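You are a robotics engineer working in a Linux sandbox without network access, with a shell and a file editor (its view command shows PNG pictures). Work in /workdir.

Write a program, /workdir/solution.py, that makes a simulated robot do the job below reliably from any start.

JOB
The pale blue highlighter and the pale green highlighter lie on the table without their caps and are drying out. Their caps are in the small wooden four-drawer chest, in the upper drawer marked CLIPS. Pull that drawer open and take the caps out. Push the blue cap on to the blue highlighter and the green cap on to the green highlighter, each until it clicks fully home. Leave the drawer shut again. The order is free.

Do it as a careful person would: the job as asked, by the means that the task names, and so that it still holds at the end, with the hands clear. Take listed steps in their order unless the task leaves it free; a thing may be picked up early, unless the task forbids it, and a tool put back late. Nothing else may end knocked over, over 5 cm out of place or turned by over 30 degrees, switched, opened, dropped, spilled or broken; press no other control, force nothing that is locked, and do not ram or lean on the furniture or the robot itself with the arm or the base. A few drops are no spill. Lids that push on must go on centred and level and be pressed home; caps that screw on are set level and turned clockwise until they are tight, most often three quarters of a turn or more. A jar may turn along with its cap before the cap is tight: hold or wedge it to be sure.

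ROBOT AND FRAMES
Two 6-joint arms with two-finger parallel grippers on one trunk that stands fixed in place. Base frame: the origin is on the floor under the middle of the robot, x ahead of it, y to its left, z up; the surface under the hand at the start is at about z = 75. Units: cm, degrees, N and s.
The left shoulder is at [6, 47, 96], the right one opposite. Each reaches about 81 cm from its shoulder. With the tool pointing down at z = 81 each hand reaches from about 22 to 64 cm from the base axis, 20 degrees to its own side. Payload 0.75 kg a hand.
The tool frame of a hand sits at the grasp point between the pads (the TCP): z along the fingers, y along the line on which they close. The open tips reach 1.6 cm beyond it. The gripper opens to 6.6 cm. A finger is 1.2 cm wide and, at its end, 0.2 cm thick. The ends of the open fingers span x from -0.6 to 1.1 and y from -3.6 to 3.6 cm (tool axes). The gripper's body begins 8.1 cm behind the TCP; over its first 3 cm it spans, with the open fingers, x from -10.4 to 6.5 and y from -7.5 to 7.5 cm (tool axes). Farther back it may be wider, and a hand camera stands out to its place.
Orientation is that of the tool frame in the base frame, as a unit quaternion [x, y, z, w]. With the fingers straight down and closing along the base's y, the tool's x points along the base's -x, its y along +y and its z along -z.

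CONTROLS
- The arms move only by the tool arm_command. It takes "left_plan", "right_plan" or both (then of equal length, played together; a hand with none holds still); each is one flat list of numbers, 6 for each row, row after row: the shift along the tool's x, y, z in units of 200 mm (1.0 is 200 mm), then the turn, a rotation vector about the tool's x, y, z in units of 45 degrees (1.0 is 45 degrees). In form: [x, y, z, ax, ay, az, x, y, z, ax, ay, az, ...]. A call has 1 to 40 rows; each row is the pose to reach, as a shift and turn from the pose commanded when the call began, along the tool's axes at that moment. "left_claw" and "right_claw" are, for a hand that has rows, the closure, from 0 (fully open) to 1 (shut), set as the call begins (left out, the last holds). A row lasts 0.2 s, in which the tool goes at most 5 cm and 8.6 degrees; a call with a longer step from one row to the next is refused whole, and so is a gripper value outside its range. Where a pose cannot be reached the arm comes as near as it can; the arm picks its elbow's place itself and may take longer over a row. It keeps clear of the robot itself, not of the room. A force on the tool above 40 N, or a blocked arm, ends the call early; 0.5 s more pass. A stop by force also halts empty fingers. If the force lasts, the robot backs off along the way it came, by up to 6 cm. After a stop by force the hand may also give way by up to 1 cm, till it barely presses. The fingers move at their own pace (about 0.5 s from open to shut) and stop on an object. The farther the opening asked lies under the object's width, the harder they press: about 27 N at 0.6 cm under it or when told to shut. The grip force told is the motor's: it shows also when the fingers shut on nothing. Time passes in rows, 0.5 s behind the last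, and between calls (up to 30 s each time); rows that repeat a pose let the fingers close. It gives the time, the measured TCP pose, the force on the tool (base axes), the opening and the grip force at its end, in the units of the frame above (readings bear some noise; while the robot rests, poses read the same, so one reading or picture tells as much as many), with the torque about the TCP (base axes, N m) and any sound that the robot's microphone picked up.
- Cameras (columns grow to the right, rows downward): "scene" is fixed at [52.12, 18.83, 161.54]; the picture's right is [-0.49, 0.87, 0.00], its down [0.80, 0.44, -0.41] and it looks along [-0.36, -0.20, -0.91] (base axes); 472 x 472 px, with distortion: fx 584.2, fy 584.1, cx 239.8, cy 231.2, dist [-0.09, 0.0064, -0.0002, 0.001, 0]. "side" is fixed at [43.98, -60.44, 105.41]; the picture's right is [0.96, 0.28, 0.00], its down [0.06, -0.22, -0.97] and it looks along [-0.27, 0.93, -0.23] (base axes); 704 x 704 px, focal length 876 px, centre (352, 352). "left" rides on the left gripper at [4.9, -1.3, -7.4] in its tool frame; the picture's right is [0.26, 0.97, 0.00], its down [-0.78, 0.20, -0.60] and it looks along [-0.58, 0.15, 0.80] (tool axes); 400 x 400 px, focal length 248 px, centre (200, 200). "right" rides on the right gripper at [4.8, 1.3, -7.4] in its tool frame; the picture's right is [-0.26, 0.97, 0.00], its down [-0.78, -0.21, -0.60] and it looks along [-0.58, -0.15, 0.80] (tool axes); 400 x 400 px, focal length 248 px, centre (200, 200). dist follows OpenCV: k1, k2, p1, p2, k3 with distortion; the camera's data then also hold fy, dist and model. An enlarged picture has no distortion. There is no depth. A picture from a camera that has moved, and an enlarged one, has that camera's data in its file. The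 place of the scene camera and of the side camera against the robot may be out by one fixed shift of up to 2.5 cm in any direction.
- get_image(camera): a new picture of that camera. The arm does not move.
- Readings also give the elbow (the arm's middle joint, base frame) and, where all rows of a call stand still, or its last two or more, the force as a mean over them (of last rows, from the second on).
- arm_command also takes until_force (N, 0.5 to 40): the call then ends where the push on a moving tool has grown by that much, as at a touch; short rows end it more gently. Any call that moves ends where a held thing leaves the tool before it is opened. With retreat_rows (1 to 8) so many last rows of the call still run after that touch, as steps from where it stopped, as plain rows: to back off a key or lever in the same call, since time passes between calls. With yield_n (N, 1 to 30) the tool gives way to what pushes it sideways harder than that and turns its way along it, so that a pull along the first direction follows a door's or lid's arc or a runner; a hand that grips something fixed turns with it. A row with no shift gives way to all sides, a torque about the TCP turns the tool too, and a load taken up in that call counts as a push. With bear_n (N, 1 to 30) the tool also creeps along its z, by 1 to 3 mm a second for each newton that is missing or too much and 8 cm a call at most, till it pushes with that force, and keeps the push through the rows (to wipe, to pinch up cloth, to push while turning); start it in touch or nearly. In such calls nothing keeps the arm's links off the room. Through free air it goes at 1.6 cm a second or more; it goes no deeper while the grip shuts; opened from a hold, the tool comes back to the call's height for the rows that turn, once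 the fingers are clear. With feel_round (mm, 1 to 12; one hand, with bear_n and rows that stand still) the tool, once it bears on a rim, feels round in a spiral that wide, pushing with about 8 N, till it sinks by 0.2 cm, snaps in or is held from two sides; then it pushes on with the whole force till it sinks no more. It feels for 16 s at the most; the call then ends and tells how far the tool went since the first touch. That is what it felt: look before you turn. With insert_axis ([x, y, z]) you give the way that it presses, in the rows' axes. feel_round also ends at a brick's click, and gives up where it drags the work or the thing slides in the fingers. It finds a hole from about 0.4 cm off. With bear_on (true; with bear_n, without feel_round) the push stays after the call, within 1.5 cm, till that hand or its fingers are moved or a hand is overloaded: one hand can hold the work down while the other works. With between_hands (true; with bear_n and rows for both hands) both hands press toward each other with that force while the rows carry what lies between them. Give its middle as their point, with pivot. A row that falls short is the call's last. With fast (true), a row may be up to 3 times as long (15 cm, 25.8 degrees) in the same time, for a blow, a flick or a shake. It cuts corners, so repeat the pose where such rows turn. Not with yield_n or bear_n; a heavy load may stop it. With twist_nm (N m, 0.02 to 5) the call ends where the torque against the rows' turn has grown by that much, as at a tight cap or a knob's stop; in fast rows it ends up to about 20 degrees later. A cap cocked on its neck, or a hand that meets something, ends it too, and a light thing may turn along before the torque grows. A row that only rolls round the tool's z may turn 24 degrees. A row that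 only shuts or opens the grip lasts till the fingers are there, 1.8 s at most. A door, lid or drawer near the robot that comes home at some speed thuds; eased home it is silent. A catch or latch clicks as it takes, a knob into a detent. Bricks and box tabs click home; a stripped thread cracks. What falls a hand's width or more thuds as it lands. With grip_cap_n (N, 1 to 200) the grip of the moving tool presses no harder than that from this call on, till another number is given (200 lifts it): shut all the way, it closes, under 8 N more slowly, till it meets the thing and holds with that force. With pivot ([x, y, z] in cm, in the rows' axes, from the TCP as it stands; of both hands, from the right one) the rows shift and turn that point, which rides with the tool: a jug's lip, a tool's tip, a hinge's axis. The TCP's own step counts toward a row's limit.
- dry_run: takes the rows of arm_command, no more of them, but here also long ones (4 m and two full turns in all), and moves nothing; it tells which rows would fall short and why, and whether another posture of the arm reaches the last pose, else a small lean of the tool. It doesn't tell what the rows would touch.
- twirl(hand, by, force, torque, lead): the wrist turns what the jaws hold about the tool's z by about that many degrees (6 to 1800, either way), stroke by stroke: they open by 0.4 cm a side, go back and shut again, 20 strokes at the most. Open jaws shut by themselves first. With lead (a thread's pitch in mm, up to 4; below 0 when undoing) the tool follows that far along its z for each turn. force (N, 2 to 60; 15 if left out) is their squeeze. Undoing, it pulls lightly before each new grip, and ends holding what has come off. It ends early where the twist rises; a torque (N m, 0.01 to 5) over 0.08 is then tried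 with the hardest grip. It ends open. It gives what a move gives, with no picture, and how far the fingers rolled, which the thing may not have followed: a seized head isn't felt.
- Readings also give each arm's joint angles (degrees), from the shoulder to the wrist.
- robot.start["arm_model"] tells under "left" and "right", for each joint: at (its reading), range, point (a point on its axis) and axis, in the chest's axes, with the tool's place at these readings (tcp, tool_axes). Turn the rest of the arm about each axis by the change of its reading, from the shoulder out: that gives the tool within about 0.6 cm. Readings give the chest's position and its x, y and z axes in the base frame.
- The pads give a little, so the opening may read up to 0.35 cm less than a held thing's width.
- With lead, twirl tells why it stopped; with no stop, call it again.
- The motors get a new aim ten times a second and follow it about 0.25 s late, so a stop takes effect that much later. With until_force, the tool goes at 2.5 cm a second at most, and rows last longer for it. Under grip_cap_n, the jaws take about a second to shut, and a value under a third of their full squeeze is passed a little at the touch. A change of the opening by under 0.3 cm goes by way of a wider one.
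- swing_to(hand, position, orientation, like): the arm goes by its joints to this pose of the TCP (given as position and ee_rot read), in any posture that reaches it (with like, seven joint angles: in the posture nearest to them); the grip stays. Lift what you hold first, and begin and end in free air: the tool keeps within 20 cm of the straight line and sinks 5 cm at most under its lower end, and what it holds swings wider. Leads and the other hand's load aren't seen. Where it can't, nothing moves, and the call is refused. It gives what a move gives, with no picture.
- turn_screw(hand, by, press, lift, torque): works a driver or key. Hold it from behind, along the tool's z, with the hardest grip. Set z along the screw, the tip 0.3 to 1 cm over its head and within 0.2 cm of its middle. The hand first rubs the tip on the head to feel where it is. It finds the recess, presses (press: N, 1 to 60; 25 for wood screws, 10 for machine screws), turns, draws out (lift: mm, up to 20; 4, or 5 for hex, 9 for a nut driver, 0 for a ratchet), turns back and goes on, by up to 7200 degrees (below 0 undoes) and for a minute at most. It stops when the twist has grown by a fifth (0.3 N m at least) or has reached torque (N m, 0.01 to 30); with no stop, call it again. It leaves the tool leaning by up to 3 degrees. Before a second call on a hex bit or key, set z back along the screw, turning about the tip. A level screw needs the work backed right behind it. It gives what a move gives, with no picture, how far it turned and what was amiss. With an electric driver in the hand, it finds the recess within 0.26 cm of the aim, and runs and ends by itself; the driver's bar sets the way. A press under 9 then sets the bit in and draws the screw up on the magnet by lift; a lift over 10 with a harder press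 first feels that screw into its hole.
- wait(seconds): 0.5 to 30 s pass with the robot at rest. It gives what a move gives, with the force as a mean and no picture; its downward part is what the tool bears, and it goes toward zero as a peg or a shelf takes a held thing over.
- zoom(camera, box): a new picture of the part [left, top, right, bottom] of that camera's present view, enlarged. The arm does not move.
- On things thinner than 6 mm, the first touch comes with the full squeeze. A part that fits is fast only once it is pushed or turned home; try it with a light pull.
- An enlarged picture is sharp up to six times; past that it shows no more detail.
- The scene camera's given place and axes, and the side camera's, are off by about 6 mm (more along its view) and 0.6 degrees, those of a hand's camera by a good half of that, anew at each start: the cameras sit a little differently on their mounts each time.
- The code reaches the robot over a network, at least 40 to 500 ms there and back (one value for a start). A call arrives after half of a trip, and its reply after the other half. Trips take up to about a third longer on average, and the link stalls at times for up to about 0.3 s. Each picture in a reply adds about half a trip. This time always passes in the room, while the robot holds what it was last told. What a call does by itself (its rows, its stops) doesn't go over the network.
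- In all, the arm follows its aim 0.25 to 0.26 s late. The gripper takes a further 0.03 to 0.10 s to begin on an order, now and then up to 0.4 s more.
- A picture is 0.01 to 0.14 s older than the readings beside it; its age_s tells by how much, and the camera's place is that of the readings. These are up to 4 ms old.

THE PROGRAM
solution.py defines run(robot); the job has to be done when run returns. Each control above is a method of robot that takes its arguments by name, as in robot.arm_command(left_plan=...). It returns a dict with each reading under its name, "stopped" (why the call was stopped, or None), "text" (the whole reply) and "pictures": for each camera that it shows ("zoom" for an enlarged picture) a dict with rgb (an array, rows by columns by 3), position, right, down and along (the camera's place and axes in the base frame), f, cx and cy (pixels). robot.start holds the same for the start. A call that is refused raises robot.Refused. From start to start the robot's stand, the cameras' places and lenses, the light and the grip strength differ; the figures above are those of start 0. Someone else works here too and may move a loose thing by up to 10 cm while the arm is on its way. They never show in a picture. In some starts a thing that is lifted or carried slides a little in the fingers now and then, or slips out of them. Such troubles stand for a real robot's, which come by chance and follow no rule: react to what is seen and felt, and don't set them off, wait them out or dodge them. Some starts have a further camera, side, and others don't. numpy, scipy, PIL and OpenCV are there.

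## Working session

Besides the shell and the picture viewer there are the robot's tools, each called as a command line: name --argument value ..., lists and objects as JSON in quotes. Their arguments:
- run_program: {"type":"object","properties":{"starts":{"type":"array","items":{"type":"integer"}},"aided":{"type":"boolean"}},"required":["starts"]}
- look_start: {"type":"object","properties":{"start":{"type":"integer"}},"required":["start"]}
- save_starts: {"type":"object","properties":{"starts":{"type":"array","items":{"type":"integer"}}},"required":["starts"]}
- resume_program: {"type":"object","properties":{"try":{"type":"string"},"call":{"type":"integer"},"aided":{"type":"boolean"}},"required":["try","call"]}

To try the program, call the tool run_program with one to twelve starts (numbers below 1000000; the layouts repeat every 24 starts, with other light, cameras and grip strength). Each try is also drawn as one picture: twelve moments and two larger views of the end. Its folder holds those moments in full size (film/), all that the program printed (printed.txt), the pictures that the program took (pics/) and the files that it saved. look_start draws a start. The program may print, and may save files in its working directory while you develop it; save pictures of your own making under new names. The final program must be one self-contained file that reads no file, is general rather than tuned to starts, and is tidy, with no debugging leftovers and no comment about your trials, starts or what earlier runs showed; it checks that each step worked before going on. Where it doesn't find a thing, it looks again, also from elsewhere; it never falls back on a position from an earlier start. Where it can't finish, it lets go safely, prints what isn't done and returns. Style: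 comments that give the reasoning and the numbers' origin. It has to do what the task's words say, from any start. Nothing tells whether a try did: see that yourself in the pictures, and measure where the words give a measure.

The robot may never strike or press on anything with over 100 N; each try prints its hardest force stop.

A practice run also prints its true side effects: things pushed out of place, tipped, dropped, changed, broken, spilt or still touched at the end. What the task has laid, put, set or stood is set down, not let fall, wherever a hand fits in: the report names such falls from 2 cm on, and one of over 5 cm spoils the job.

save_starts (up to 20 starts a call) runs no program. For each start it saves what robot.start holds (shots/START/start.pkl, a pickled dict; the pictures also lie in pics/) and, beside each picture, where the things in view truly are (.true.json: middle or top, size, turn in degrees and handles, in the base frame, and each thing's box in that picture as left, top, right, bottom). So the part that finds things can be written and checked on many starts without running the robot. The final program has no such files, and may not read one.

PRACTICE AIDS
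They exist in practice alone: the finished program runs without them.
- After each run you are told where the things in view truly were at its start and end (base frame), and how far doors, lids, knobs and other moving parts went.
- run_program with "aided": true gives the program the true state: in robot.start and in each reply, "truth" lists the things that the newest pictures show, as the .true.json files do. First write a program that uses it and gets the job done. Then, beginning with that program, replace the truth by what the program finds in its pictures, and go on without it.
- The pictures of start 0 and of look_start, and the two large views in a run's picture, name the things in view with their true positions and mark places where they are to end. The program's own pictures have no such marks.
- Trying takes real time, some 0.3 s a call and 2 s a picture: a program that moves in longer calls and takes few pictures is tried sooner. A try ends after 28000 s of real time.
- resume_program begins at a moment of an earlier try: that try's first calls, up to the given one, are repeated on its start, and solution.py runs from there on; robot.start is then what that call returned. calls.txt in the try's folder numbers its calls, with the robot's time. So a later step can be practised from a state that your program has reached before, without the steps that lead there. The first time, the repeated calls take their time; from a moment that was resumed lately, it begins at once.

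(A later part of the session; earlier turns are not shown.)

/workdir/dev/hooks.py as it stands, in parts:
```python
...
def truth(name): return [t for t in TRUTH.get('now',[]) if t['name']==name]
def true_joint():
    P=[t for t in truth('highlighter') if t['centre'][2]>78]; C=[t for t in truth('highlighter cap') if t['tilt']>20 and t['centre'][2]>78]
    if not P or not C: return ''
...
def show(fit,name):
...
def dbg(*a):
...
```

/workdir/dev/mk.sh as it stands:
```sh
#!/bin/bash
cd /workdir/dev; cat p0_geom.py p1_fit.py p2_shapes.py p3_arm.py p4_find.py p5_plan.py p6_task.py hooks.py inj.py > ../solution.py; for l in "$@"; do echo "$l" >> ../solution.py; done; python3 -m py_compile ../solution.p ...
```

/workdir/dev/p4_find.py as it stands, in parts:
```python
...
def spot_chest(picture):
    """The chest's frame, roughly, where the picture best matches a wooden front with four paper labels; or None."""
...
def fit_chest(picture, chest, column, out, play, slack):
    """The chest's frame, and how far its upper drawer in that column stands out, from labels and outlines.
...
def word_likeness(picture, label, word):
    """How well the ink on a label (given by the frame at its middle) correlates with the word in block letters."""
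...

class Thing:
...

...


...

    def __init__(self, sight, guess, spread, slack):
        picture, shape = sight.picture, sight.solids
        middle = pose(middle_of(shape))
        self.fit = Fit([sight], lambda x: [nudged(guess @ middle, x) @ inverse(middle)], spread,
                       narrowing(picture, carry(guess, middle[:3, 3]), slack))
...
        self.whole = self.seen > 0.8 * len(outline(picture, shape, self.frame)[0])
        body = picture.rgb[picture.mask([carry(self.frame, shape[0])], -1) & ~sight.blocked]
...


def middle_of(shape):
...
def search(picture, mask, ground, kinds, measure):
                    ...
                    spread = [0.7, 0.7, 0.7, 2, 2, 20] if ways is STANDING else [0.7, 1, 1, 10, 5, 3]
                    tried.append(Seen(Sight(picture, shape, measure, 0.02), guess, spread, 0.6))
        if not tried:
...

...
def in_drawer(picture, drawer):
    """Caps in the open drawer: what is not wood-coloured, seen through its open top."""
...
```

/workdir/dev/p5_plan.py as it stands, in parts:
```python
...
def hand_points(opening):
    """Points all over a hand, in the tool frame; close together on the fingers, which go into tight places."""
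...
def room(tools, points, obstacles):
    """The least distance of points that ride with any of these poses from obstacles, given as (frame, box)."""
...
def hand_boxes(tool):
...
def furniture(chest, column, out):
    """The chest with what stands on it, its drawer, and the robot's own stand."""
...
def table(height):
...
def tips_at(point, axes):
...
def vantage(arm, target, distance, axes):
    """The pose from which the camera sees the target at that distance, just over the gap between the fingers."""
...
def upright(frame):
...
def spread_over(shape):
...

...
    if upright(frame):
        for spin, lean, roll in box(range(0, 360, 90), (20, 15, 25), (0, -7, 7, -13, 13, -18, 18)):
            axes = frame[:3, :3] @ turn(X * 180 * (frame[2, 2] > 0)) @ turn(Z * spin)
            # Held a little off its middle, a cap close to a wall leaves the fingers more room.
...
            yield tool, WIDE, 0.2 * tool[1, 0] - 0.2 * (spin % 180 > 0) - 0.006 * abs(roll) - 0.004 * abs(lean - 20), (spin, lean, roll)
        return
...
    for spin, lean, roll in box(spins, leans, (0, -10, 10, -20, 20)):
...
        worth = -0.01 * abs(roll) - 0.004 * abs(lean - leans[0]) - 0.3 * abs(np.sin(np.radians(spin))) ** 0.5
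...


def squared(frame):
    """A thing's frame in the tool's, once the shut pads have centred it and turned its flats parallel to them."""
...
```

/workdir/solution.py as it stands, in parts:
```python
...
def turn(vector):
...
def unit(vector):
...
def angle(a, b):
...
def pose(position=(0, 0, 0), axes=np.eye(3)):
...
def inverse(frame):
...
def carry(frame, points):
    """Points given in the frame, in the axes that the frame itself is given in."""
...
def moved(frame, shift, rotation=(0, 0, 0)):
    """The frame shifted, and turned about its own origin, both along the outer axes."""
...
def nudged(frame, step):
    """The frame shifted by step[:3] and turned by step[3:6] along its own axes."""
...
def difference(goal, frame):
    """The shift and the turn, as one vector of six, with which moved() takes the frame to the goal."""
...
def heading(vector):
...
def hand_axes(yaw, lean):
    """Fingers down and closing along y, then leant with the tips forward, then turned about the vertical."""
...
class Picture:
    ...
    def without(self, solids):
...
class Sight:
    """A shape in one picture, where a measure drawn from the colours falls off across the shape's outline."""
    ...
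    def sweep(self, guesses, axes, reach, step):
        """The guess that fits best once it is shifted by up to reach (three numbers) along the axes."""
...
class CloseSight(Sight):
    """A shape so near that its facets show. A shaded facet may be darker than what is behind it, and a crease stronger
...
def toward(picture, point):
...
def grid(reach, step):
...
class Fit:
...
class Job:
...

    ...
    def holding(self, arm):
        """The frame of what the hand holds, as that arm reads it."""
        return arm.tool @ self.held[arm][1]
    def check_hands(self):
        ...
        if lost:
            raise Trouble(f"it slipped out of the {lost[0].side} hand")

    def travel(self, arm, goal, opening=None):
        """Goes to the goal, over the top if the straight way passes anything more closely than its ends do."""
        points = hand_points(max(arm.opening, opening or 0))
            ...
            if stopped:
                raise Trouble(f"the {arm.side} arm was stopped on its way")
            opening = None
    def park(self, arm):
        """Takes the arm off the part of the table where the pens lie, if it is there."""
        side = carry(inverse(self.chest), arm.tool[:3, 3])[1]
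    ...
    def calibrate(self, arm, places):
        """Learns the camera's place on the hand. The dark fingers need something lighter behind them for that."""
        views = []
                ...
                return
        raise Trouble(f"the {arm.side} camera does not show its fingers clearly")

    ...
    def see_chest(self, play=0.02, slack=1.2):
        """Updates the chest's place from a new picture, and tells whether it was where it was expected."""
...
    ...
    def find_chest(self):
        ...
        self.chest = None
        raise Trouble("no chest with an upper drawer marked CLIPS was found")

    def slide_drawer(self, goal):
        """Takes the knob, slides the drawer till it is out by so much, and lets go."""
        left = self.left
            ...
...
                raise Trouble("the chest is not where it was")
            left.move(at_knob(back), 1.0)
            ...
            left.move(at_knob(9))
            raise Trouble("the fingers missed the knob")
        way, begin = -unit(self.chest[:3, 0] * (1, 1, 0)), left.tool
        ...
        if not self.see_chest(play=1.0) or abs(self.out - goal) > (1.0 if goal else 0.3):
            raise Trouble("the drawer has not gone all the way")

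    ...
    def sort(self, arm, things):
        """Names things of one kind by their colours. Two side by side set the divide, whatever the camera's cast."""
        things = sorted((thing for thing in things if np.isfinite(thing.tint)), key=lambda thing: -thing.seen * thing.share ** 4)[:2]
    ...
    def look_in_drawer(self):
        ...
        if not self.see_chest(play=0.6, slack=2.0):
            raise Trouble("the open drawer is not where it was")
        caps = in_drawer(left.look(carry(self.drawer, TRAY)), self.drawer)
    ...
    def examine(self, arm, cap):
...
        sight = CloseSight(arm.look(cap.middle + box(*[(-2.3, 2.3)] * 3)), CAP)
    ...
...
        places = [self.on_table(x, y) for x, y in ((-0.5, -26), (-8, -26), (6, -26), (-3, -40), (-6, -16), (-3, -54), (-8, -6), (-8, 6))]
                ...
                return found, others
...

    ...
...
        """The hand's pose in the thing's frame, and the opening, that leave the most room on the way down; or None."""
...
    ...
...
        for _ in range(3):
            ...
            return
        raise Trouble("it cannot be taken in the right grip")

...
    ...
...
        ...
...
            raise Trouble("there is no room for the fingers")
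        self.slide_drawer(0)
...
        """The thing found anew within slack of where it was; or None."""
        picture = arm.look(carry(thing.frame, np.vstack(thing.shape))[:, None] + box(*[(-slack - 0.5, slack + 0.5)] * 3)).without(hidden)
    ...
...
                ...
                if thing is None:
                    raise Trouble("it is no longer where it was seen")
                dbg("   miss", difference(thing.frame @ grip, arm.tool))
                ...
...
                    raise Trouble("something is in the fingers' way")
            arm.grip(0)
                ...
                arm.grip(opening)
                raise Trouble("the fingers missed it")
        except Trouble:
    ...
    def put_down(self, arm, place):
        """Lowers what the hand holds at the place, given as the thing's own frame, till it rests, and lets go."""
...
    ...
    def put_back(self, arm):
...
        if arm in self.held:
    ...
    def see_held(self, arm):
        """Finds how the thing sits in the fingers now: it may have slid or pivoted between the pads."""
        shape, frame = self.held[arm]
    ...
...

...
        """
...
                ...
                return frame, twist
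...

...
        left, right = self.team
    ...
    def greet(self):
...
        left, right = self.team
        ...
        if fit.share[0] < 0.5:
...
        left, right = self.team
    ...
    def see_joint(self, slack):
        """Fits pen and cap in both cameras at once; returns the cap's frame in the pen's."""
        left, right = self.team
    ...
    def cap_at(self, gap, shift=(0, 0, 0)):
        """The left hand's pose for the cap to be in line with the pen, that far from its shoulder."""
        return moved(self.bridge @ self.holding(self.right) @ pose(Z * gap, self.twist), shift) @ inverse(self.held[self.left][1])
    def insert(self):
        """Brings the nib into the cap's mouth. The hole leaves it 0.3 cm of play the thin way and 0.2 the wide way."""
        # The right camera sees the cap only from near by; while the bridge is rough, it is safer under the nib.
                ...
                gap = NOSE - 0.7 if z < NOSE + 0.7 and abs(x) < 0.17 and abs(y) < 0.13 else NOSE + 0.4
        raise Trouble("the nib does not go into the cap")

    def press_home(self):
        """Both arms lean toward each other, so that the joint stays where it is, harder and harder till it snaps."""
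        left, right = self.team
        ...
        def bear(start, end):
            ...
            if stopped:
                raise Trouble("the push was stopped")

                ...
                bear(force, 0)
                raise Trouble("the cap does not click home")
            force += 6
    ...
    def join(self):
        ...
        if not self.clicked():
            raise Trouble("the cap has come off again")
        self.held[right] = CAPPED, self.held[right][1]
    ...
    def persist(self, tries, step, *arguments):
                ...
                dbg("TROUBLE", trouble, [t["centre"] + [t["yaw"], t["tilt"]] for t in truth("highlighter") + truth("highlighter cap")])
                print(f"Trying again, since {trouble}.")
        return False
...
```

```bash
cd /workdir/dev && cat > p6_task.py <<'EOF'


# ---------------------------------------------------------------- the job

COLOURS = ("blue", "green")


class Job:
    """The left hand works the drawer and holds the caps; the right hand holds the pens."""

    def __init__(self, robot):
        self.robot, self.team = robot, []
        self.team += [Arm(robot, side, self.team) for side in ("left", "right")]
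        self.left, self.right = self.team
        self.chest, self.column, self.out = None, -COLUMN, 0.0
        self.divide = {"left": -0.07, "right": -0.07}  # the tint between green and blue, for each hand's camera
        self.held = {}  # for each hand that holds something: its shape, and its frame in the tool frame
        self.origins = {}  # for each hand: how what it holds lay before
        self.bridge, self.twist = pose(), np.eye(3)
        self.colour = None  # the one being worked on
        self.homes = {}  # for each colour: where the pen lay when it was first taken up
        self.strays = {}  # for each colour whose cap has been disturbed: where on the table it was last, or None
        self.others = []  # what else was on the table at the last look
        self.capped = set()

    # ------------------------------------------------------------ getting about

    def other(self, arm):
        return self.team[arm is self.left]

    def obstacles(self):
        return furniture(self.chest, self.column, self.out) if self.chest is not None else []

    @property
    def drawer(self):
        return self.chest @ pose((-self.out, self.column, 0))

    def on_table(self, x, y, height=0):
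        return carry(self.chest, (x, y, 0)) * (1, 1, 0) + Z * (TABLE + height)

    def holding(self, arm):
        """The frame of what the hand holds, as that arm reads it."""
        return arm.tool @ self.held[arm][1]

    def check_hands(self):
        lost = [arm for arm in self.held if arm.opening < 0.7]
        for arm in lost:
            del self.held[arm]
        if lost:
            raise Trouble(f"it slipped out of the {lost[0].side} hand")

    def travel(self, arm, goal, opening=None):
        """Goes to the goal, over the top if the straight way passes anything more closely than its ends do."""
        points = hand_points(max(arm.opening, opening or 0))
        if arm in self.held:
            points = np.vstack([points, carry(self.held[arm][1], np.vstack(self.held[arm][0]))])
        obstacles = self.obstacles() + [table(TABLE)] + hand_boxes(self.other(arm).tool)
        needed = min(3.0, room([arm.tool, goal], points, obstacles) - 0.3)
        low = min(arm.tool[2, 3], goal[2, 3])
        for height in low + np.array([0, 4, 8, 12, 16, 20]):
            stops = [arm.tool] + [moved(end, Z * (height - end[2, 3])) if end[2, 3] < height else end for end in (arm.tool, goal)] + [goal]
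            path = [moved(a, *np.split(difference(b, a) * share, 2)) for a, b in zip(stops, stops[1:]) for share in np.linspace(0, 1, 9)]
            if room(path, points, obstacles) > needed:
                break
        for stop in [stop for before, stop in zip(stops, stops[1:]) if stop is not before]:
            stopped = arm.move(stop, 2.5, opening)["stopped"]
            self.check_hands()
            if stopped:
                raise Trouble(f"the {arm.side} arm was stopped on its way")
            opening = None

    def park(self, arm):
        """Takes the arm off the part of the table where the pens lie, if it is there."""
        side = carry(inverse(self.chest), arm.tool[:3, 3])[1]
        if side < -8 if arm is self.left else side > -44:
            x, y, z = (-8, -3, 24) if arm is self.left else (-4, -50, 18)
            self.travel(arm, pose(self.on_table(x, y, z), hand_axes(-90, 0)))

    def calibrate(self, arm, places):
        """Learns the camera's place on the hand. The dark fingers need something lighter behind them for that."""
        views = []
        for place in places:
            self.travel(arm, place, 3.0)
            arm.grip(3.0)
            views.append((arm.look(), arm.opening))
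            arm.grip(arm.FULL)
            views.append((arm.look(), arm.opening))
            if arm.learn_mount(views):
                return
        raise Trouble(f"the {arm.side} camera does not show its fingers clearly")

    # ------------------------------------------------------------ the drawer

    def see_chest(self, play=0.02, slack=1.2):
        """Updates the chest's place from a new picture, and tells whether it was where it was expected."""
        fit, chest, out = fit_chest(self.left.look(), self.chest, self.column, self.out, play, slack)
        match = fit.share @ fit.seen / max(fit.seen.sum(), 1)
        show(fit, "chest"); dbg("chest", difference(chest, pose()), round(out, 2), fit.share, round(match, 2))
        if match > 0.55:
            self.chest, self.out = chest, out
        return match > 0.55

    def find_chest(self):
        for x, y, yaw in ((24, 16, 0), (24, 2, -10), (24, 32, 15), (34, 16, 0), (30, -8, -25)):
            self.travel(self.left, pose((x, y, 105), hand_axes(yaw, 28)), self.left.FULL)
            self.chest = spot_chest(self.left.look())
            if self.chest is None:
                continue
            self.travel(self.left, pose(self.on_table(-12.6, -1, 27), hand_axes(heading(self.chest[:3, 0]), 32)))
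            self.chest = spot_chest(self.left.look())
            if self.chest is not None and self.see_chest():
                labels = [self.chest @ pose((0, column, LABEL_Z)) for column in (-COLUMN, COLUMN)]
                likeness = [word_likeness(self.left.look(carry(label, LABEL * 1.4)), label, "CLIPS") for label in labels]
                dbg("CLIPS", np.array(likeness))
                if max(likeness) > max(min(likeness) + 0.1, 0.55):
                    self.column = (-COLUMN, COLUMN)[np.argmax(likeness)]
                    return
        self.chest = None
        raise Trouble("no chest with an upper drawer marked CLIPS was found")

    def slide_drawer(self, goal):
        """Takes the knob, slides the drawer till it is out by so much, and lets go."""
        left = self.left

        def at_knob(back):  # leaning, so that the fingers, which widen toward the hand, stay off the drawer's front
            return self.drawer @ tips_at((-1.25, 0, KNOB_Z - 0.6), hand_axes(0, 30)) @ pose(-Z * back)

        self.put_back(left)
        if self.right.tool[1, 3] > self.on_table(0, -20)[1]:
            self.park(self.right)
        self.travel(left, at_knob(9), 4.5)
        for back, play in ((5, 0.5), (2, 0.1), (0, 0.02)):
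            if not self.see_chest(play):
                raise Trouble("the chest is not where it was")
            left.move(at_knob(back), 1.0)
        if self.see_chest(slack=0.5) and np.linalg.norm((at_knob(0) - left.tool)[:3, 3]) > 0.2:
            left.move(at_knob(0))
        left.grip(0)
        if not 0.8 < left.opening < 1.8:  # the knob's head is 1.5 across, and the pads give
            left.grip(4.5)
            left.move(at_knob(9))
            raise Trouble("the fingers missed the knob")
        way, begin = -unit(self.chest[:3, 0] * (1, 1, 0)), left.tool
        left.move(moved(begin, way * (goal - self.out)), 0.6)  # 3 cm a second leaves the caps standing
        beyond = -0.4 * (goal == 0)  # so that it surely comes home; the soft arm gives way by that much
        left.push(way * (goal + beyond - self.out - (left.tool - begin)[:3, 3] @ way), 0.3)
        self.out = float(np.clip(self.out + (left.tool - begin)[:3, 3] @ way, 0, TRAVEL))
        dbg("slid", difference(left.tool, begin), left.opening)
        left.grip(4.5)
        left.move(left.tool @ pose(-Z * 7))
        if not self.see_chest(play=1.0) or abs(self.out - goal) > (1.0 if goal else 0.3):
            raise Trouble("the drawer has not gone all the way")

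    def open_drawer(self):
        if self.chest is None:
            self.find_chest()
        if self.out < TRAVEL - 1:
            self.slide_drawer(TRAVEL)

    # ------------------------------------------------------------ finding pens and caps

    def sort(self, arm, things):
        """Names things of one kind by their colours. Two side by side set the divide, whatever the camera's cast."""
        things = sorted((thing for thing in things if np.isfinite(thing.tint)), key=lambda thing: -thing.seen * thing.share ** 4)[:2]
        if len(things) == 2 and abs(things[0].tint - things[1].tint) > 0.08:
            self.divide[arm.side] = (things[0].tint + things[1].tint) / 2
        return {COLOURS[int(thing.tint < self.divide[arm.side])]: thing for thing in reversed(things)}

    def look_in_drawer(self):
        left = self.left
        self.open_drawer()
        axes = turn(Z * heading(self.chest[:3, 0])) @ turn(-Y * 10) @ hand_axes(-90, 0)
        self.travel(left, vantage(left, carry(self.drawer, (6, 0, 11)), 22, axes), left.FULL)
        if not self.see_chest(play=0.6, slack=2.0):
            raise Trouble("the open drawer is not where it was")
        caps = in_drawer(left.look(carry(self.drawer, TRAY)), self.drawer)
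        for cap in caps: show(cap.fit, "cap"); dbg("cap", carry(inverse(self.drawer), cap.middle), cap.frame[:3, 2], round(cap.share, 2), round(cap.tint, 2))
        return left, caps

    def look_at_table(self, place):
        arm = self.left if carry(inverse(self.chest), place)[1] > -14 else self.right
        self.put_back(arm)
        if arm is self.left and self.out > 1:
            self.slide_drawer(0)  # it hides that part of the table
        self.park(self.other(arm))
        self.travel(arm, vantage(arm, place, 30, hand_axes(-90, -25 if arm is self.right else 5)), arm.FULL)
        things = on_table(arm.look())
        for pen in things: show(pen.fit, "pen"); dbg("table", arm.side, len(pen.shape), pen.shape is CAP, pen.middle, pen.frame[:3, 2], round(pen.share, 2), pen.seen, round(pen.tint, 2))
        return arm, things

    def examine(self, arm, cap):
        """A lying cap in an enlarged picture, which tells its ends apart and on which facet it lies; or None."""
        sight = CloseSight(arm.look(cap.middle + box(*[(-2.3, 2.3)] * 3)), CAP)
        tried = []
        for flip in (0, 180):
            for facet in FACETS:
                axes = cap.frame[:3, :3] @ turn(X * flip) @ turn(Z * facet)
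                guesses = [pose(cap.middle, turn(Z * yaw) @ axes) @ pose(-middle_of(CAP)) for yaw in range(-40, 41, 5)]
                guess = sight.sweep(guesses, toward(sight.picture, cap.middle), (0.4, 0.4, 2), (0.08, 0.08, 1))
                tried.append(Seen(sight, guess, [1, 1, 1, 3, 3, 3], 0.15))
        best = max(tried, key=lambda thing: thing.share)
        show(best.fit, "examine"); dbg("examine", best.middle, best.frame[:3, 2], np.array([thing.share for thing in tried]), [(t["centre"], t["yaw"], t["tilt"]) for t in truth("highlighter cap")])
        return best if best.share > 0.6 else None

    def find(self, shape):
        """The thing of that shape in the present colour, and what else lies near it."""
        places = [self.on_table(x, y) for x, y in ((-0.5, -26), (-8, -26), (6, -26), (-3, -40), (-6, -16), (-3, -54), (-8, -6), (-8, 6))]
        if shape is CAP:  # None stands for the drawer
            places = [self.strays[self.colour]] * (self.strays.get(self.colour) is not None) + [None] + places if self.colour in self.strays else [None] + places
        for place in places:
            arm, things = self.look_in_drawer() if place is None else self.look_at_table(place)
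            found = self.sort(arm, [thing for thing in things if thing.shape is shape and thing.share > 0.8]).get(self.colour)
            others = [thing for thing in things if thing is not found]
            if place is not None:
                self.others = others
            if found and shape is CAP:
                self.strays[self.colour] = None if place is None else found.middle
                found = found if upright(found.frame) else self.examine(arm, found)
            if found:
                return found, others
        raise Trouble(f"the {self.colour} {'cap' if shape is CAP else 'highlighter'} was not found")

    # ------------------------------------------------------------ taking up and setting down

    def choose_grip(self, arm, thing, others, for_joining):
        """The hand's pose in the thing's frame, and the opening, that leave the most room on the way down; or None."""
        obstacles = self.obstacles() + [other.bounds for other in others]
        obstacles.append(table(carry(thing.frame, np.vstack(thing.shape))[:, 2].min() - 1))
        options = []
        for tool, width, worth, what in grips(thing, for_joining):
            for opening in width + np.array([1.9, 1.3, 0.8]):
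                free = room([moved(tool, Z * up) for up in (0, 1.5, 3, 6)], hand_points(opening), obstacles)
                if free > 0.05:
                    options.append((worth + min(free, 0.6) + 0.12 * (opening - width), tool, opening, (what, round(free, 2))))
                if free > 0.6:
                    break
        for _, tool, opening, what in sorted(options, key=lambda option: -option[0])[:40]:
            if arm.reaches(tool, 10) and arm.reaches(moved(tool, Z * 9)):
                dbg("grip", arm.side, what, opening)
                return inverse(thing.frame) @ tool, opening
        return None

    def fetch(self, shape):
        """Takes up a pen with the right hand or a cap with the left, in the grip that the joining needs."""
        for _ in range(3):
            thing, others = self.find(shape)
            taker = self.left if upright(thing.frame) else self.right
            grip = self.choose_grip(taker, thing, others, True)
            if not grip:
                self.rearrange(taker, thing, others)
                continue
            self.pick(taker, thing, others, *grip)
            if shape is CAP and taker is self.right:
                self.hand_over()
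            return
        raise Trouble("it cannot be taken in the right grip")

    def free_places(self, arm, thing, grip):
        """Free places on the table to which the arm can bring the thing, turning it about the vertical only."""
        homes = [Thing(CAPPED, home) for colour, home in self.homes.items() if colour != self.colour or thing.shape is CAP]
        obstacles = self.obstacles() + [other.bounds for other in homes + self.others]
        spots = box((-10, -7, -4, -1, 2, 5, 8), range(-42, -12, 3), range(0, 360, 30))
        turned = [0 if upright(thing.frame) else angle(turn(Z * yaw) @ thing.frame[:3, 2], Y) for yaw in spots[:, 2]]
        for x, y, yaw in spots[np.argsort(np.hypot(spots[:, 0], spots[:, 1] + 24) + 0.05 * np.array(turned))]:
            height = thing.middle[2] - carry(thing.frame, np.vstack(thing.shape))[:, 2].min()
            place = pose(self.on_table(x, y, height), turn(Z * yaw)) @ pose(-thing.middle) @ thing.frame
            if (room([place], spread_over(thing.shape), obstacles) > 2.5 and room([place @ grip], hand_points(4), obstacles) > 1
                    and arm.reaches(place @ grip, 10)):
                yield Thing(thing.shape, place)

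    def rearrange(self, taker, thing, others):
        """Moves a thing that has come to lie awkwardly to where the taker can get it, with whichever hand can do so."""
        for helper in (self.right, self.left) if not thing.high else (self.left, self.right):
            grip = self.choose_grip(helper, thing, others, False)
            for place in self.free_places(helper, thing, grip[0]) if grip else ():
                if self.choose_grip(taker, place, self.others, True):
                    dbg("station", carry(inverse(self.chest), place.middle), place.frame[:3, 2])
                    self.pick(helper, thing, others, *grip)
                    self.origins[helper] = place.frame @ inverse(thing.frame) @ self.origins[helper]
                    return self.put_down(helper, place.frame @ grip[0] @ self.held[helper][1])
        if self.out < 1 or thing.high:
            raise Trouble("there is no room for the fingers")
        self.slide_drawer(0)

    def track(self, arm, thing, slack, hidden):
        """The thing found anew within slack of where it was; or None."""
        picture = arm.look(carry(thing.frame, np.vstack(thing.shape))[:, None] + box(*[(-slack - 0.5, slack + 0.5)] * 3)).without(hidden)
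        sight = CloseSight(picture, CAP) if thing.shape is CAP else Sight(picture, thing.shape, brightness, 0.02)
        guesses = [pose(thing.middle, turn(Z * yaw)) @ pose(-thing.middle) @ thing.frame for yaw in (-4, 0, 4)]
        step = max(0.08, slack / 25)
        guess = sight.sweep(guesses, toward(picture, thing.middle), (slack, slack, min(slack, 2)), (step, step, max(0.3, slack / 6)))
        thing = Seen(sight, guess, [1, 1, 1, 2, 2, 4] if thing.shape is CAP else [1, 1, 1, 3, 3, 0.1], 0.3)
        show(thing.fit, "track"); dbg("track", thing.middle, round(thing.share, 2), thing.seen, round(thing.tint, 2))
        return thing if thing.share > (0.55 if thing.shape is CAP else 0.8) else None

    def close_on(self, arm, thing, hidden, grip, opening, way, slack):
        """Comes at the thing from that way, looking again at every stage, and grips it."""
        first = thing
        try:
            for distance, slack in ((5, slack), (2.5, 1.2), (0, 0.6), (0, 0.6), (0, 0.4), (None, 0.4)):
                thing = self.track(arm, thing, slack, [solid + thing.middle - first.middle for solid in hidden])
                if thing is None:
                    raise Trouble("it is no longer where it was seen")
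                dbg("   miss", difference(thing.frame @ grip, arm.tool))
                if distance is None or np.linalg.norm((thing.frame @ grip - arm.tool)[:3, 3]) < 0.22:
                    break
                goal = moved(thing.frame @ grip, way * distance)
                stopped = arm.move(goal, 1.0, opening)["stopped"]
                self.check_hands()
                if stopped or (arm.tool - goal)[:3, 3] @ way > 0.8:
                    raise Trouble("something is in the fingers' way")
            arm.grip(0)
            dbg("shut", arm.opening)
            if not 0.9 < arm.opening < opening - 0.5:
                arm.grip(opening)
                raise Trouble("the fingers missed it")
        except Trouble:
            arm.move(moved(arm.tool, way * 8))
            raise
        self.held[arm] = thing.shape, squared(inverse(arm.tool) @ thing.frame)

    def pick(self, arm, thing, others, grip, opening):
        self.put_back(arm)
        if not thing.high or arm is self.right:
            self.park(self.other(arm))
        self.travel(arm, moved(thing.frame @ grip, Z * 9), max(opening, 4.5))
        self.close_on(arm, thing, [carry(other.frame, other.shape[0]) for other in others], grip, opening, Z, 2 if thing.high else 4)
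        self.origins[arm] = self.holding(arm)
        if thing.shape is not CAP:
            self.homes.setdefault(self.colour, self.origins[arm])
        arm.move(moved(arm.tool, Z * (7 if thing.high else 3)), 1.0)
        self.check_hands()

    def put_down(self, arm, place):
        """Lowers what the hand holds at the place, given as the thing's own frame, till it rests, and lets go."""
        self.park(self.other(arm))
        self.travel(arm, moved(place @ inverse(self.held[arm][1]), Z * 3.5))
        self.see_held(arm)
        arm.move(moved(place @ inverse(self.held[arm][1]), Z * 2), 0.8)
        top = arm.tool[2, 3]
        for depth in np.arange(0.6, 5, 0.6):  # the arm gives 1 cm to 5 N, so the touch shows as a lag, and is light
            arm.push(-Z * 0.6, 0.3)
            self.check_hands()
            if top - arm.tool[2, 3] < depth - 0.5:
                break
        dbg("put", depth, difference(self.holding(arm), place))
        arm.push(Z * 0.5)
        if self.held.pop(arm)[0] is CAP:
            self.strays[self.colour] = place[:3, 3]
        arm.grip(arm.opening + 1.5)
        arm.move(moved(arm.tool, Z * 9))

    def put_back(self, arm):
        """Frees the hand: a pen goes where it lay, a cap to a free place on the table."""
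        if arm in self.held:
            shape, frame = self.held[arm]
            thing = Thing(shape, self.origins[arm])
            self.put_down(arm, (next(self.free_places(arm, thing, inverse(frame)), thing) if shape is CAP else thing).frame)

    def see_held(self, arm):
        """Finds how the thing sits in the fingers now: it may have slid or pivoted between the pads."""
        shape, frame = self.held[arm]
        picture = arm.look(carry(self.holding(arm), box((-2, 2), (-1.5, 1.5), (-4, CAP_LENGTH + 1))))
        self.check_hands()
        sight = CloseSight(picture, shape)
        guesses = [arm.tool @ pose(TIP, turn(Y * pitch)) @ pose(-TIP) @ frame for pitch in range(-18, 19, 3)]
        guess = sight.sweep(guesses, arm.tool[:3, :3], (1.3, 0.07, 1.3), (0.06, 0.06, 0.06))
        fit = Fit([sight], lambda x: [nudged(guess, x)], [0.3, 0.1, 0.3, 2, 5, 2], (6, 4, 3, 3))
        show(fit, "held"); dbg("held", arm.side, difference(inverse(arm.tool) @ fit.frames[0], frame), fit.share, fit.seen)
        if fit.share[0] > 0.5:
            self.held[arm] = shape, inverse(arm.tool) @ fit.frames[0]

    # ------------------------------------------------------------ bringing the hands together

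    def plan_meeting(self, cap):
        """The frame for what the right hand holds, and the turn about it of a cap that sits so in the left hand.

        Both cameras are to look down on the joint, so that it shows lit and against the bare table; and it is to be
        as low, and as far from the table's edge, as room and reach allow.
        """
        pen = self.held[self.right][1]
        obstacles, points = self.obstacles() + [table(TABLE)], hand_points(WIDE)
        spins = [180 - heading(carry(inverse(frame), arm.mount[:3, 3] * (1, 0, 1))) for arm, frame in ((self.right, pen), (self.left, cap))]
        half_turns = round((spins[1] - spins[0]) / 180)  # the cap fits both ways round
        spin, twist = (sum(spins) - 180 * half_turns) / 2, turn(Z * 180 * half_turns)
        options = []
        for x, y, height in box((-1, -4, -7, -10), (-22, -25, -28, -31), (11, 13, 15, 17, 20, 23)):
            place = self.on_table(x, y, height)
            for yaw, rise, _ in box((-10, 0, 10), (15, 25, 35), (0,)):
                frame = pose(place, turn(Z * (90 + yaw)) @ turn(Y * (90 - rise)) @ turn(Z * spin))
                tools = [frame @ inverse(pen)] + [frame @ pose(Z * gap, twist) @ inverse(cap) for gap in (2, 6)]
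                views = [place - carry(tool, arm.mount[:3, 3]) for arm, tool in zip((self.right, self.left), tools)]
                behind = [place + view * height / max(-view[2], 1) for view in views]
                apart = min(4, room([pose()], behind, [other.bounds for other in self.others]))
                options.append((height - apart + 0.4 * abs(x + 2) + 0.05 * (abs(yaw) + abs(rise - 20)), frame, tools, (x, y, height, yaw, rise, apart)))
        for _, frame, (right, *lefts), what in sorted(options, key=lambda option: option[0]):
            if (room(lefts + [right], points, obstacles) > 2.5 and room(lefts, points, hand_boxes(right)) > 0
                    and self.right.reaches(right, 35) and self.left.reaches(lefts[0], 35) and self.left.reaches(lefts[1])):
                dbg("meet", np.array(what))
                return frame, twist
        raise Trouble("the hands cannot be brought together")

    def meet(self, cap, opening=None):
        """Brings the left hand, in which a cap sits or is to sit so, to 7 cm before what the right hand holds."""
        left, right = self.team
        self.see_held(right)
        frame, self.twist = self.plan_meeting(cap)
        if room([left.tool], hand_points(left.opening), hand_boxes(frame @ inverse(self.held[right][1]))) < 3:
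            self.park(left)
        self.travel(right, frame @ inverse(self.held[right][1]))
        self.travel(left, moved(self.holding(right) @ pose(Z * 7, self.twist), Z * 4) @ inverse(cap), opening)
        for arm in self.team:
            if arm in self.held:
                self.see_held(arm)
        self.greet()

    def fingers_of(self, arm, bridge):
        return [carry(bridge @ arm.tool, solid) for part in fingers(arm.opening) for solid in part]

    def greet(self):
        """Finds what the right hand holds in the left camera, and so the bridge: what turns the right arm's readings
        into the left's. It is seen nearly end on, so the fingers round it help to tell how far off it is."""
        left, right = self.team
        shape, frame = self.held[right][0], self.holding(right)
        picture = left.look(carry(frame, box((-4, 4), (-4, 4), (-6, NOSE + 2))))
        if left in self.held:
            picture = picture.without([carry(self.holding(left), CAP[0])])
        ends, roots = ([carry(inverse(self.held[right][1]), solid) for solid in part] for part in fingers(right.opening))
        sight = CloseSight(picture, shape + ends)
        guess = sight.sweep([frame], toward(picture, frame[:3, 3]), (4, 4, 3), (0.2, 0.2, 1.5))
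        axes = toward(picture, guess[:3, 3])
        guess = moved(guess, axes[:, 2] * ((frame - guess)[:3, 3] @ axes[:, 2]))
        guess = sight.sweep([nudged(guess, np.r_[0, 0, 0, lean]) for lean in grid((6, 6, 4), (3, 3, 4))], axes, (0.45, 0.45, 4), (0.09, 0.09, 0.5))
        sight = CloseSight(picture.without([carry(guess, root) for root in roots]), shape + ends)
        fit = Fit([sight], lambda x: [nudged(guess, x)], [0.5, 0.5, 0.5, 3, 3, 3], (6, 4, 3, 3))
        show(fit, "greet"); dbg("greet", difference(fit.frames[0], frame), fit.share, fit.seen)
        if fit.share[0] < 0.5:
            raise Trouble("the left camera does not find what the right hand holds")
        self.bridge = fit.frames[0] @ inverse(frame)

    def hand_over(self):
        """Passes a cap that lay on its side from the right hand to the left, which takes it as if it stood."""
        left, right = self.team
        grip = tips_at(Z * 2.15, turn(X * 180) @ turn(-Y * 20))  # half a centimetre short of the right hand's fingers
        self.meet(inverse(grip), 3.4)
        cap = Thing(CAP, self.bridge @ self.holding(right) @ pose(axes=self.twist))
        self.close_on(left, cap, self.fingers_of(right, self.bridge), grip, 3.4, cap.frame[:3, 2], 1.5)
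        self.origins[left] = pose(self.origins[right][:3, 3])
        del self.held[right]
        right.grip(3.0)
        left.move(moved(left.tool, cap.frame[:3, 2] * 6), 1.0)
        self.check_hands()

    # ------------------------------------------------------------ putting the cap on

    def see_joint(self, slack):
        """Fits pen and cap in both cameras at once; returns the cap's frame in the pen's."""
        left, right = self.team
        left.rest()
        self.check_hands()
        pen, cap, bridge = self.holding(right), self.holding(left), self.bridge
        sights = []
        for arm, other, pen_here, cap_here, across in ((right, left, pen, inverse(bridge) @ cap, inverse(bridge)), (left, right, bridge @ pen, cap, bridge)):
            picture = arm.look(np.vstack([carry(pen_here, box((-1.5, 1.5), (-1.5, 1.5), (-4,))), carry(cap_here, box((-1, 1), (-1, 1), (CAP_LENGTH + 0.5,)))]))
            picture = picture.without(self.fingers_of(other, across))
            sights += [CloseSight(picture.without([carry(cap_here, CAP[0])]), PEN),
                       CloseSight(picture.without([carry(pen_here, solid) for solid in PEN[2:]]), CAP)]
        step = max(slack / 14, 0.04)
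        shifts = grid([slack] * 3, [step] * 3)
        scores = sights[1].scores(inverse(bridge) @ cap, -shifts @ bridge[:3, :3], step) + sights[2].scores(bridge @ pen, shifts, step)
        bridge = pose(shifts[scores.argmax()]) @ bridge

        def parts(x):
            return nudged(pen, x[:6]), nudged(cap, x[6:12]), bridge @ nudged(pen, x[12:]) @ inverse(pen)

        def place(x):
            new_pen, new_cap, new_bridge = parts(x)
            return [new_pen, inverse(new_bridge) @ new_cap, new_bridge @ new_pen, new_cap]

        fit = Fit(sights, place, [0.1, 0.05, 0.1, 1, 1, 1] * 2 + [0.3] * 3 + [min(4 * slack ** 1.5, 3)] * 3, (7, 5, 4, 3, 3))
        pen, cap, self.bridge = parts(fit.x)
        self.held = {right: (PEN, inverse(right.tool) @ pen), left: (CAP, inverse(left.tool) @ cap)}
        joint = inverse(self.bridge @ pen) @ cap
        show(fit, "joint"); dbg("joint", difference(joint, pose(axes=self.twist)), fit.share, fit.seen, "s", shifts[scores.argmax()], fit.x[15:], true_joint())
        return joint

    def cap_at(self, gap, shift=(0, 0, 0)):
        """The left hand's pose for the cap to be in line with the pen, that far from its shoulder."""
        return moved(self.bridge @ self.holding(self.right) @ pose(Z * gap, self.twist), shift) @ inverse(self.held[self.left][1])

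    def insert(self):
        """Brings the nib into the cap's mouth. The hole leaves it 0.3 cm of play the thin way and 0.2 the wide way."""
        # The right camera sees the cap only from near by; while the bridge is rough, it is safer under the nib.
        axis = (self.bridge @ self.holding(self.right))[:3, 2]
        self.left.move(self.cap_at(3.9, 1.3 * unit(axis * axis[2] - Z)), 1.0)
        self.see_joint(1.7)
        gap, slack = 3.3, 0.7
        for _ in range(16):
            for step in (NOSE + 0.1, NOSE - 0.2, gap) if gap < NOSE else (gap,):
                self.left.move(self.cap_at(step), 0.4)
                self.check_hands()
            x, y, z = self.see_joint(slack)[:3, 3]
            if z < NOSE - 0.4 and abs(x) < 0.4 and abs(y) < 0.4:
                return
            slack = 0.5
            if gap < NOSE:  # the nib has met the rim
                gap = NOSE + 0.7
            else:
                gap = NOSE - 0.7 if z < NOSE + 0.7 and abs(x) < 0.17 and abs(y) < 0.13 else NOSE + 0.4
        raise Trouble("the nib does not go into the cap")

    def press_home(self):
        """Both arms lean toward each other, so that the joint stays where it is, harder and harder till it snaps."""
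        left, right = self.team
        left.heard = ""
        for gap in (0.7, 0.1):
            left.move(self.cap_at(gap), 0.3)
            self.see_joint(0.5)
        cap, pen, aims = self.holding(left), self.holding(right), (left.aim, right.aim)
        strains = left.strain(-cap[:3, 2], cap[:3, 3]), right.strain(pen[:3, 2], pen[:3, 3])

        def bear(start, end):
            plans = [[moved(aim, *np.split(strain * force, 2)) for force in np.linspace(start, end, 7)[1:]] for aim, strain in zip(aims, strains)]
            stopped = left.play(plans[0], None, plans[1])["stopped"]
            left.rest()
            self.check_hands()
            if stopped:
                raise Trouble("the push was stopped")

        force = 0
        while not self.clicked():
            if force == 30:  # the robot itself stops at 40 N, and its reading of force is 10 N out
                bear(force, 0)
                raise Trouble("the cap does not click home")
            force += 6
            bear(force - 6, force)
        dbg("force", force)
        bear(force, force + 3)
        self.see_joint(0.3)
        bear(force + 3, force / 2)  # the cap comes off at a light pull, so some push stays till the fingers are open

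    def clicked(self):
        heard = self.left.heard
        return max(heard.rfind("snap"), heard.rfind("click")) > heard.rfind("pop")

    def join(self):
        left, right = self.team
        self.see_held(left)
        self.meet(self.held[left][1])
        axis = (self.bridge @ self.holding(right))[:3, 2]
        try:
            self.insert()
            self.press_home()
        except Trouble:
            left.move(moved(left.tool, axis * 7), 1.0)
            raise
        del self.held[left]
        left.grip(3.0)
        left.move(left.tool @ pose(-Z * 7))
        if not self.clicked():
            raise Trouble("the cap has come off again")
        self.held[right] = CAPPED, self.held[right][1]
        self.capped.add(self.colour)

    # ------------------------------------------------------------ the whole job

    def prepare(self):
        self.calibrate(self.right, [pose((x, y, 101), hand_axes(0, lean)) for x, y, lean in ((38, -20, 12), (42, -28, 30), (34, -12, 45))])
        self.calibrate(self.left, [pose((x, y, 105), hand_axes(0, lean)) for x, y, lean in ((24, 16, 28), (30, 24, 40), (26, 6, 15))])

    def do_pen(self):
        left, right = self.team
        self.check_hands()
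        while self.colour not in self.capped:
            if right in self.held and self.held[right][0] is CAP:
                self.hand_over()
            elif right not in self.held and (left in self.held or self.colour not in self.strays):
                self.fetch(PEN)  # first, as a rule: it can wait low over the table, where a fall does no harm
            elif left not in self.held:
                self.fetch(CAP)
            else:
                self.join()
        home = self.homes[self.colour]
        if right in self.held:
            self.put_down(right, home)
        pen, _ = self.find(CAPPED)
        dbg("laid", pen.middle - carry(home, middle_of(CAPPED)))

    def persist(self, tries, step, *arguments):
        for _ in range(tries):
            try:
                step(*arguments)
                return True
            except Trouble as trouble:
                dbg("TROUBLE", trouble, [t["centre"] + [t["yaw"], t["tilt"]] for t in truth("highlighter") + truth("highlighter cap")])
                print(f"Trying again, since {trouble}.")
        return False

    def do(self):
        if self.persist(2, self.prepare) and self.persist(3, self.open_drawer):
            for self.colour in COLOURS:
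                if not self.persist(5, self.do_pen): return
            if self.out > 0.3:
                self.persist(3, self.slide_drawer, 0)


def run(robot):
    Job(robot).do()
EOF
python3 - <<'EOF'
def rep(a,b):
    global s
    assert s.count(a)==1,(a,s.count(a)); s=s.replace(a,b)
s=open('p4_find.py').read()
rep('''class Thing:
    """A pen or a cap as one picture shows it."""
''','''class Thing:
    """A pen or a cap at some place."""

    def __init__(self, shape, frame):
        self.shape, self.frame = shape, frame
        self.middle, self.bounds = carry(frame, middle_of(shape)), (frame, np.vstack(shape))
        self.high = self.middle[2] > TABLE + DRAWER_FLOOR / 2  # in the drawer, not on the table


class Seen(Thing):
    """A thing as one picture shows it."""
''')
rep("        self.shape, middle = shape, pose(middle_of(shape))\n","        middle = pose(middle_of(shape))\n")
rep("""        self.frame, self.share, self.seen = self.fit.frames[0], self.fit.share[0], self.fit.seen[0]
        self.middle = carry(self.frame, middle[:3, 3])
""","""        super().__init__(shape, self.fit.frames[0])
        self.share, self.seen = self.fit.share[0], self.fit.seen[0]
""")
rep("tried.append(Thing(Sight","tried.append(Seen(Sight")
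open('p4_find.py','w').write(s)
s=open('p5_plan.py').read()
a=s.index("def grips("); b=s.index("def squared(")
s=s[:a]+'''def grips(thing, for_joining):
    """Ways to take a thing, each as the hand's pose, the width between the pads, and how good it is in itself."""
    frame = thing.frame
    if upright(frame):
        for spin, lean, roll in box(range(0, 360, 90), (20, 15, 25), (0, -7, 7, -13, 13, -18, 18)):
            axes = frame[:3, :3] @ turn(X * 180 * (frame[2, 2] > 0)) @ turn(Z * spin)
            # Held a little off its middle, a cap close to a wall leaves the fingers more room.
            tool = tips_at(thing.middle + 0.15 * axes[:, 0], axes @ turn(X * roll) @ turn(-Y * lean))
            yield tool, WIDE, 0.2 * tool[1, 0] - 0.2 * (spin % 180 > 0) - 0.006 * abs(roll) - 0.004 * abs(lean - 20), (spin, lean, roll)
        return
    # For the joining, the end that is to meet the other hand goes to the camera's side of the fingers, where it can
    # be seen, and the hand leans away from it, so that the two cameras stay apart.
    point = carry(frame, Z * (1.0 if thing.shape is CAP else -1.6)) if for_joining else thing.middle
    leans = (30, 20) if for_joining else (0, 15, -15, 30, -30)
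    spins = (0,) if for_joining else (0, 180, 25, -25, 155, 205) + (90, 270) * (thing.shape is CAP)
    for spin, lean, roll in box(spins, leans, (0, -10, 10, -20, 20)):
        axes = turn(Z * (heading(frame[:3, 2]) + spin)) @ turn(X * roll) @ turn(-Y * lean) @ np.diag([1.0, -1.0, -1.0])
        worth = -0.01 * abs(roll) - 0.004 * abs(lean - leans[0]) - 0.3 * abs(np.sin(np.radians(spin))) ** 0.5
        yield tips_at(point - Z * (0.2 - 0.015 * abs(roll)), axes), CAP_LENGTH if spin % 180 == 90 else WIDE, worth, (spin, lean, roll)


'''+s[b:]
open('p5_plan.py','w').write(s)
EOF
cat > inj.py <<'EOF'

# ======== practice only: lets the cap or the pen go at chosen moments, to exercise the recovery
def _inject(name, arm_side, when=1):
    old = getattr(Job, name); count = [0]
    def new(self, *a, **k):
        count[0] += 1
        arm = getattr(self, arm_side)
        if count[0] == when and arm in self.held:
            dbg("TROUBLE (practice drop)", name); arm.grip(3.0); arm.grip(0); arm.grip(0); self.check_hands()
        return old(self, *a, **k)
    setattr(Job, name, new)
EOF
sed -i 's/"$@" hooks.py > /p5_plan.py p6_task.py hooks.py inj.py > /' mk.sh && sed -i 's#; python3 -m py_compile#; for l in "$@"; do echo "$l" >> ../solution.py; done; python3 -m py_compile#' mk.sh && cat mk.sh && ./mk.sh
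```

```text
#!/bin/bash
cd /workdir/dev; cat p0_geom.py p1_fit.py p2_shapes.py p3_arm.py p4_find.py p5_plan.py p6_task.py hooks.py inj.py > ../solution.py; for l in "$@"; do echo "$l" >> ../solution.py; done; python3 -m py_compile ../solution.py && wc -l ../solution.py
1538 ../solution.py
```

run_program --starts '[4,1]' --aided true

```text
start 4: the program ran to its end; ended at 365 s after 282 calls; force stops 0; side effects: none; picture: runs/021_start4/film.png
truly, at the start (base frame, cm): clips drawer middle [44.8, 10.6, 85.0], slid to 0.03 (shut 0.0, open 11.0); highlighter middle [33.0, -9.4, 75.6], turned -90.0 degrees; highlighter middle [43.0, -9.4, 75.6], turned -90.0 degrees; dial middle [46.0, 22.2, 94.8], turned to 0.0 degrees (shut 0.0, open 355.0); timer middle [46.0, 22.2, 91.7], turned -90.0 degrees; trinket dish middle [46.0, 11.7, 91.2], turned -90.0 degrees; tapes drawer middle [44.8, 22.8, 85.0], slid to 0.04 (shut 0.0, open 11.0); desk chest middle [46.0, 16.7, 82.5], turned -90.0 degrees; zebra bookmark middle [58.3, -12.2, 76.5], turned -90.0 degrees; wrapped craft mat middle [58.1, -23.9, 75.1], turned -91.0 degrees; erasers drawer middle [44.8, 22.8, 77.8], slid to 0.0 (shut 0.0, open 11.0); bird bookmark middle [60.2, -6.6, 76.5], turned -90.0 degrees; glitter pen middle [61.8, -19.2, 75.6], turned 180.0 degrees; wrapped notebook middle [62.4, -10.1, 75.8], turned -90.0 degrees; badges drawer middle [44.8, 10.6, 77.8], slid to 0.0 (shut 0.0, open 11.0); pencil middle [64.2, -18.2, 75.4], turned -180.0 degrees
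truly, at the end (base frame, cm): clips drawer middle [44.7, 10.7, 85.0], slid to 0.0 (shut 0.0, open 11.0); highlighter middle [33.2, -9.0, 75.6], turned -1.0 degrees; highlighter middle [42.9, -9.3, 75.6], turned 0.0 degrees; trinket dish middle [45.8, 11.8, 91.2], turned -91.0 degrees; timer middle [46.0, 22.3, 91.7], turned -91.0 degrees; dial middle [46.0, 22.3, 94.8], turned to 0.0 degrees (shut 0.0, open 355.0); desk chest middle [45.9, 16.8, 82.5], turned -91.0 degrees; tapes drawer middle [44.8, 22.9, 85.0], slid to 0.02 (shut 0.0, open 11.0); badges drawer middle [44.6, 10.7, 77.8], slid to 0.06 (shut 0.0, open 11.0); highlighter cap middle [33.3, -3.7, 75.6], turned 0.0 degrees; erasers drawer middle [44.8, 22.9, 77.8], slid to 0.0 (shut 0.0, open 11.0); highlighter cap middle [42.9, -4.0, 75.6], turned 1.0 degrees; zebra bookmark middle [58.3, -12.2, 76.5], turned -90.0 degrees; bird bookmark middle [60.2, -6.6, 76.5], turned -90.0 degrees; wrapped craft mat middle [58.1, -23.9, 75.1], turned -91.0 degrees; wrapped notebook middle [62.4, -10.1, 75.8], turned -90.0 degrees
truly, parts that move: clips drawer slides from 0 (shut) to 110 (open) mm: 0.3 at the start, -0 to 108.2 on the way, 0 at the end; dial turns from 0 (shut) to 355 (open) degrees: 0 at the start, 0 to 0 on the way, 0 at the end; tapes drawer slides from 0 (shut) to 110 (open) mm: 0.4 at the start, 0.2 to 0.4 on the way, 0.2 at the end; erasers drawer slides from 0 (shut) to 110 (open) mm: 0 at the start, 0 to 0 on the way, 0 at the end; badges drawer slides from 0 (shut) to 110 (open) mm: 0 at the start, 0 to 0.6 on the way, 0.6 at the end
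Trying again, since it slipped out of the right hand.

start 1: the program ran to its end; ended at 162 s after 135 calls; force stops 0; side effects: highlighter blue was pushed out of place; picture: runs/021_start1/film.png
truly, at the start (base frame, cm): clips drawer middle [39.8, 10.6, 85.0], slid to 0.03 (shut 0.0, open 11.0); highlighter middle [28.0, -9.4, 75.6], turned -90.0 degrees; highlighter middle [38.0, -9.4, 75.6], turned -90.0 degrees; dial middle [41.0, 22.2, 94.8], turned to 0.0 degrees (shut 0.0, open 355.0); timer middle [41.0, 22.2, 91.7], turned -90.0 degrees; tapes drawer middle [39.8, 22.8, 85.0], slid to 0.04 (shut 0.0, open 11.0); trinket dish middle [41.0, 11.7, 91.2], turned -90.0 degrees; desk chest middle [41.0, 16.7, 82.5], turned -90.0 degrees; erasers drawer middle [39.8, 22.8, 77.8], slid to 0.0 (shut 0.0, open 11.0); badges drawer middle [39.8, 10.6, 77.8], slid to 0.0 (shut 0.0, open 11.0); tape dispenser middle [61.0, 16.5, 78.6], turned -4.0 degrees; zebra bookmark middle [53.3, -12.2, 76.5], turned -90.0 degrees; rubber stamp middle [50.0, 49.0, 78.9], turned -90.0 degrees; bird bookmark middle [55.2, -6.6, 76.5], turned -90.0 degrees; wrapped craft mat middle [53.1, -23.9, 75.1], turned -91.0 degrees; wrapped notebook middle [57.4, -10.1, 75.8], turned -90.0 degrees
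truly, at the end (base frame, cm): clips drawer middle [28.7, 10.2, 85.0], slid to 11.0 (shut 0.0, open 11.0); highlighter middle [21.1, -7.7, 75.6], turned -86.0 degrees; highlighter middle [38.0, -9.4, 75.6], turned -90.0 degrees; highlighter cap middle [29.9, 10.1, 85.0], turned -89.0 degrees; highlighter cap middle [30.0, 6.1, 85.0], turned -89.0 degrees; trinket dish middle [40.8, 11.6, 91.2], turned -89.0 degrees; badges drawer middle [39.7, 10.4, 77.8], slid to 0.03 (shut 0.0, open 11.0); timer middle [40.7, 22.0, 91.7], turned -89.0 degrees; dial middle [40.7, 22.0, 94.8], turned to 0.0 degrees (shut 0.0, open 355.0); tapes drawer middle [39.4, 22.6, 85.0], slid to 0.02 (shut 0.0, open 11.0); desk chest middle [40.7, 16.5, 82.5], turned -89.0 degrees; erasers drawer middle [39.5, 22.6, 77.8], slid to 0.0 (shut 0.0, open 11.0); zebra bookmark middle [53.3, -12.2, 76.5], turned -90.0 degrees; bird bookmark middle [55.2, -6.6, 76.5], turned -90.0 degrees; wrapped notebook middle [57.4, -10.1, 75.8], turned -90.0 degrees; wrapped craft mat middle [53.1, -23.9, 75.1], turned -91.0 degrees
truly, parts that move: clips drawer slides from 0 (shut) to 110 (open) mm: 0.3 at the start, -0 to 110 on the way, 110 at the end; dial turns from 0 (shut) to 355 (open) degrees: 0 at the start, 0 to 0 on the way, 0 at the end; tapes drawer slides from 0 (shut) to 110 (open) mm: 0.4 at the start, 0.2 to 0.4 on the way, 0.2 at the end; erasers drawer slides from 0 (shut) to 110 (open) mm: 0 at the start, 0 to 0 on the way, 0 at the end; badges drawer slides from 0 (shut) to 110 (open) mm: 0 at the start, 0 to 0.3 on the way, 0.3 at the end
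Trying again, since it is no longer where it was seen.
Trying again, since it slipped out of the right hand.
Trying again, since it slipped out of the right hand.
Trying again, since it slipped out of the right hand.
Trying again, since it slipped out of the right hand.
```

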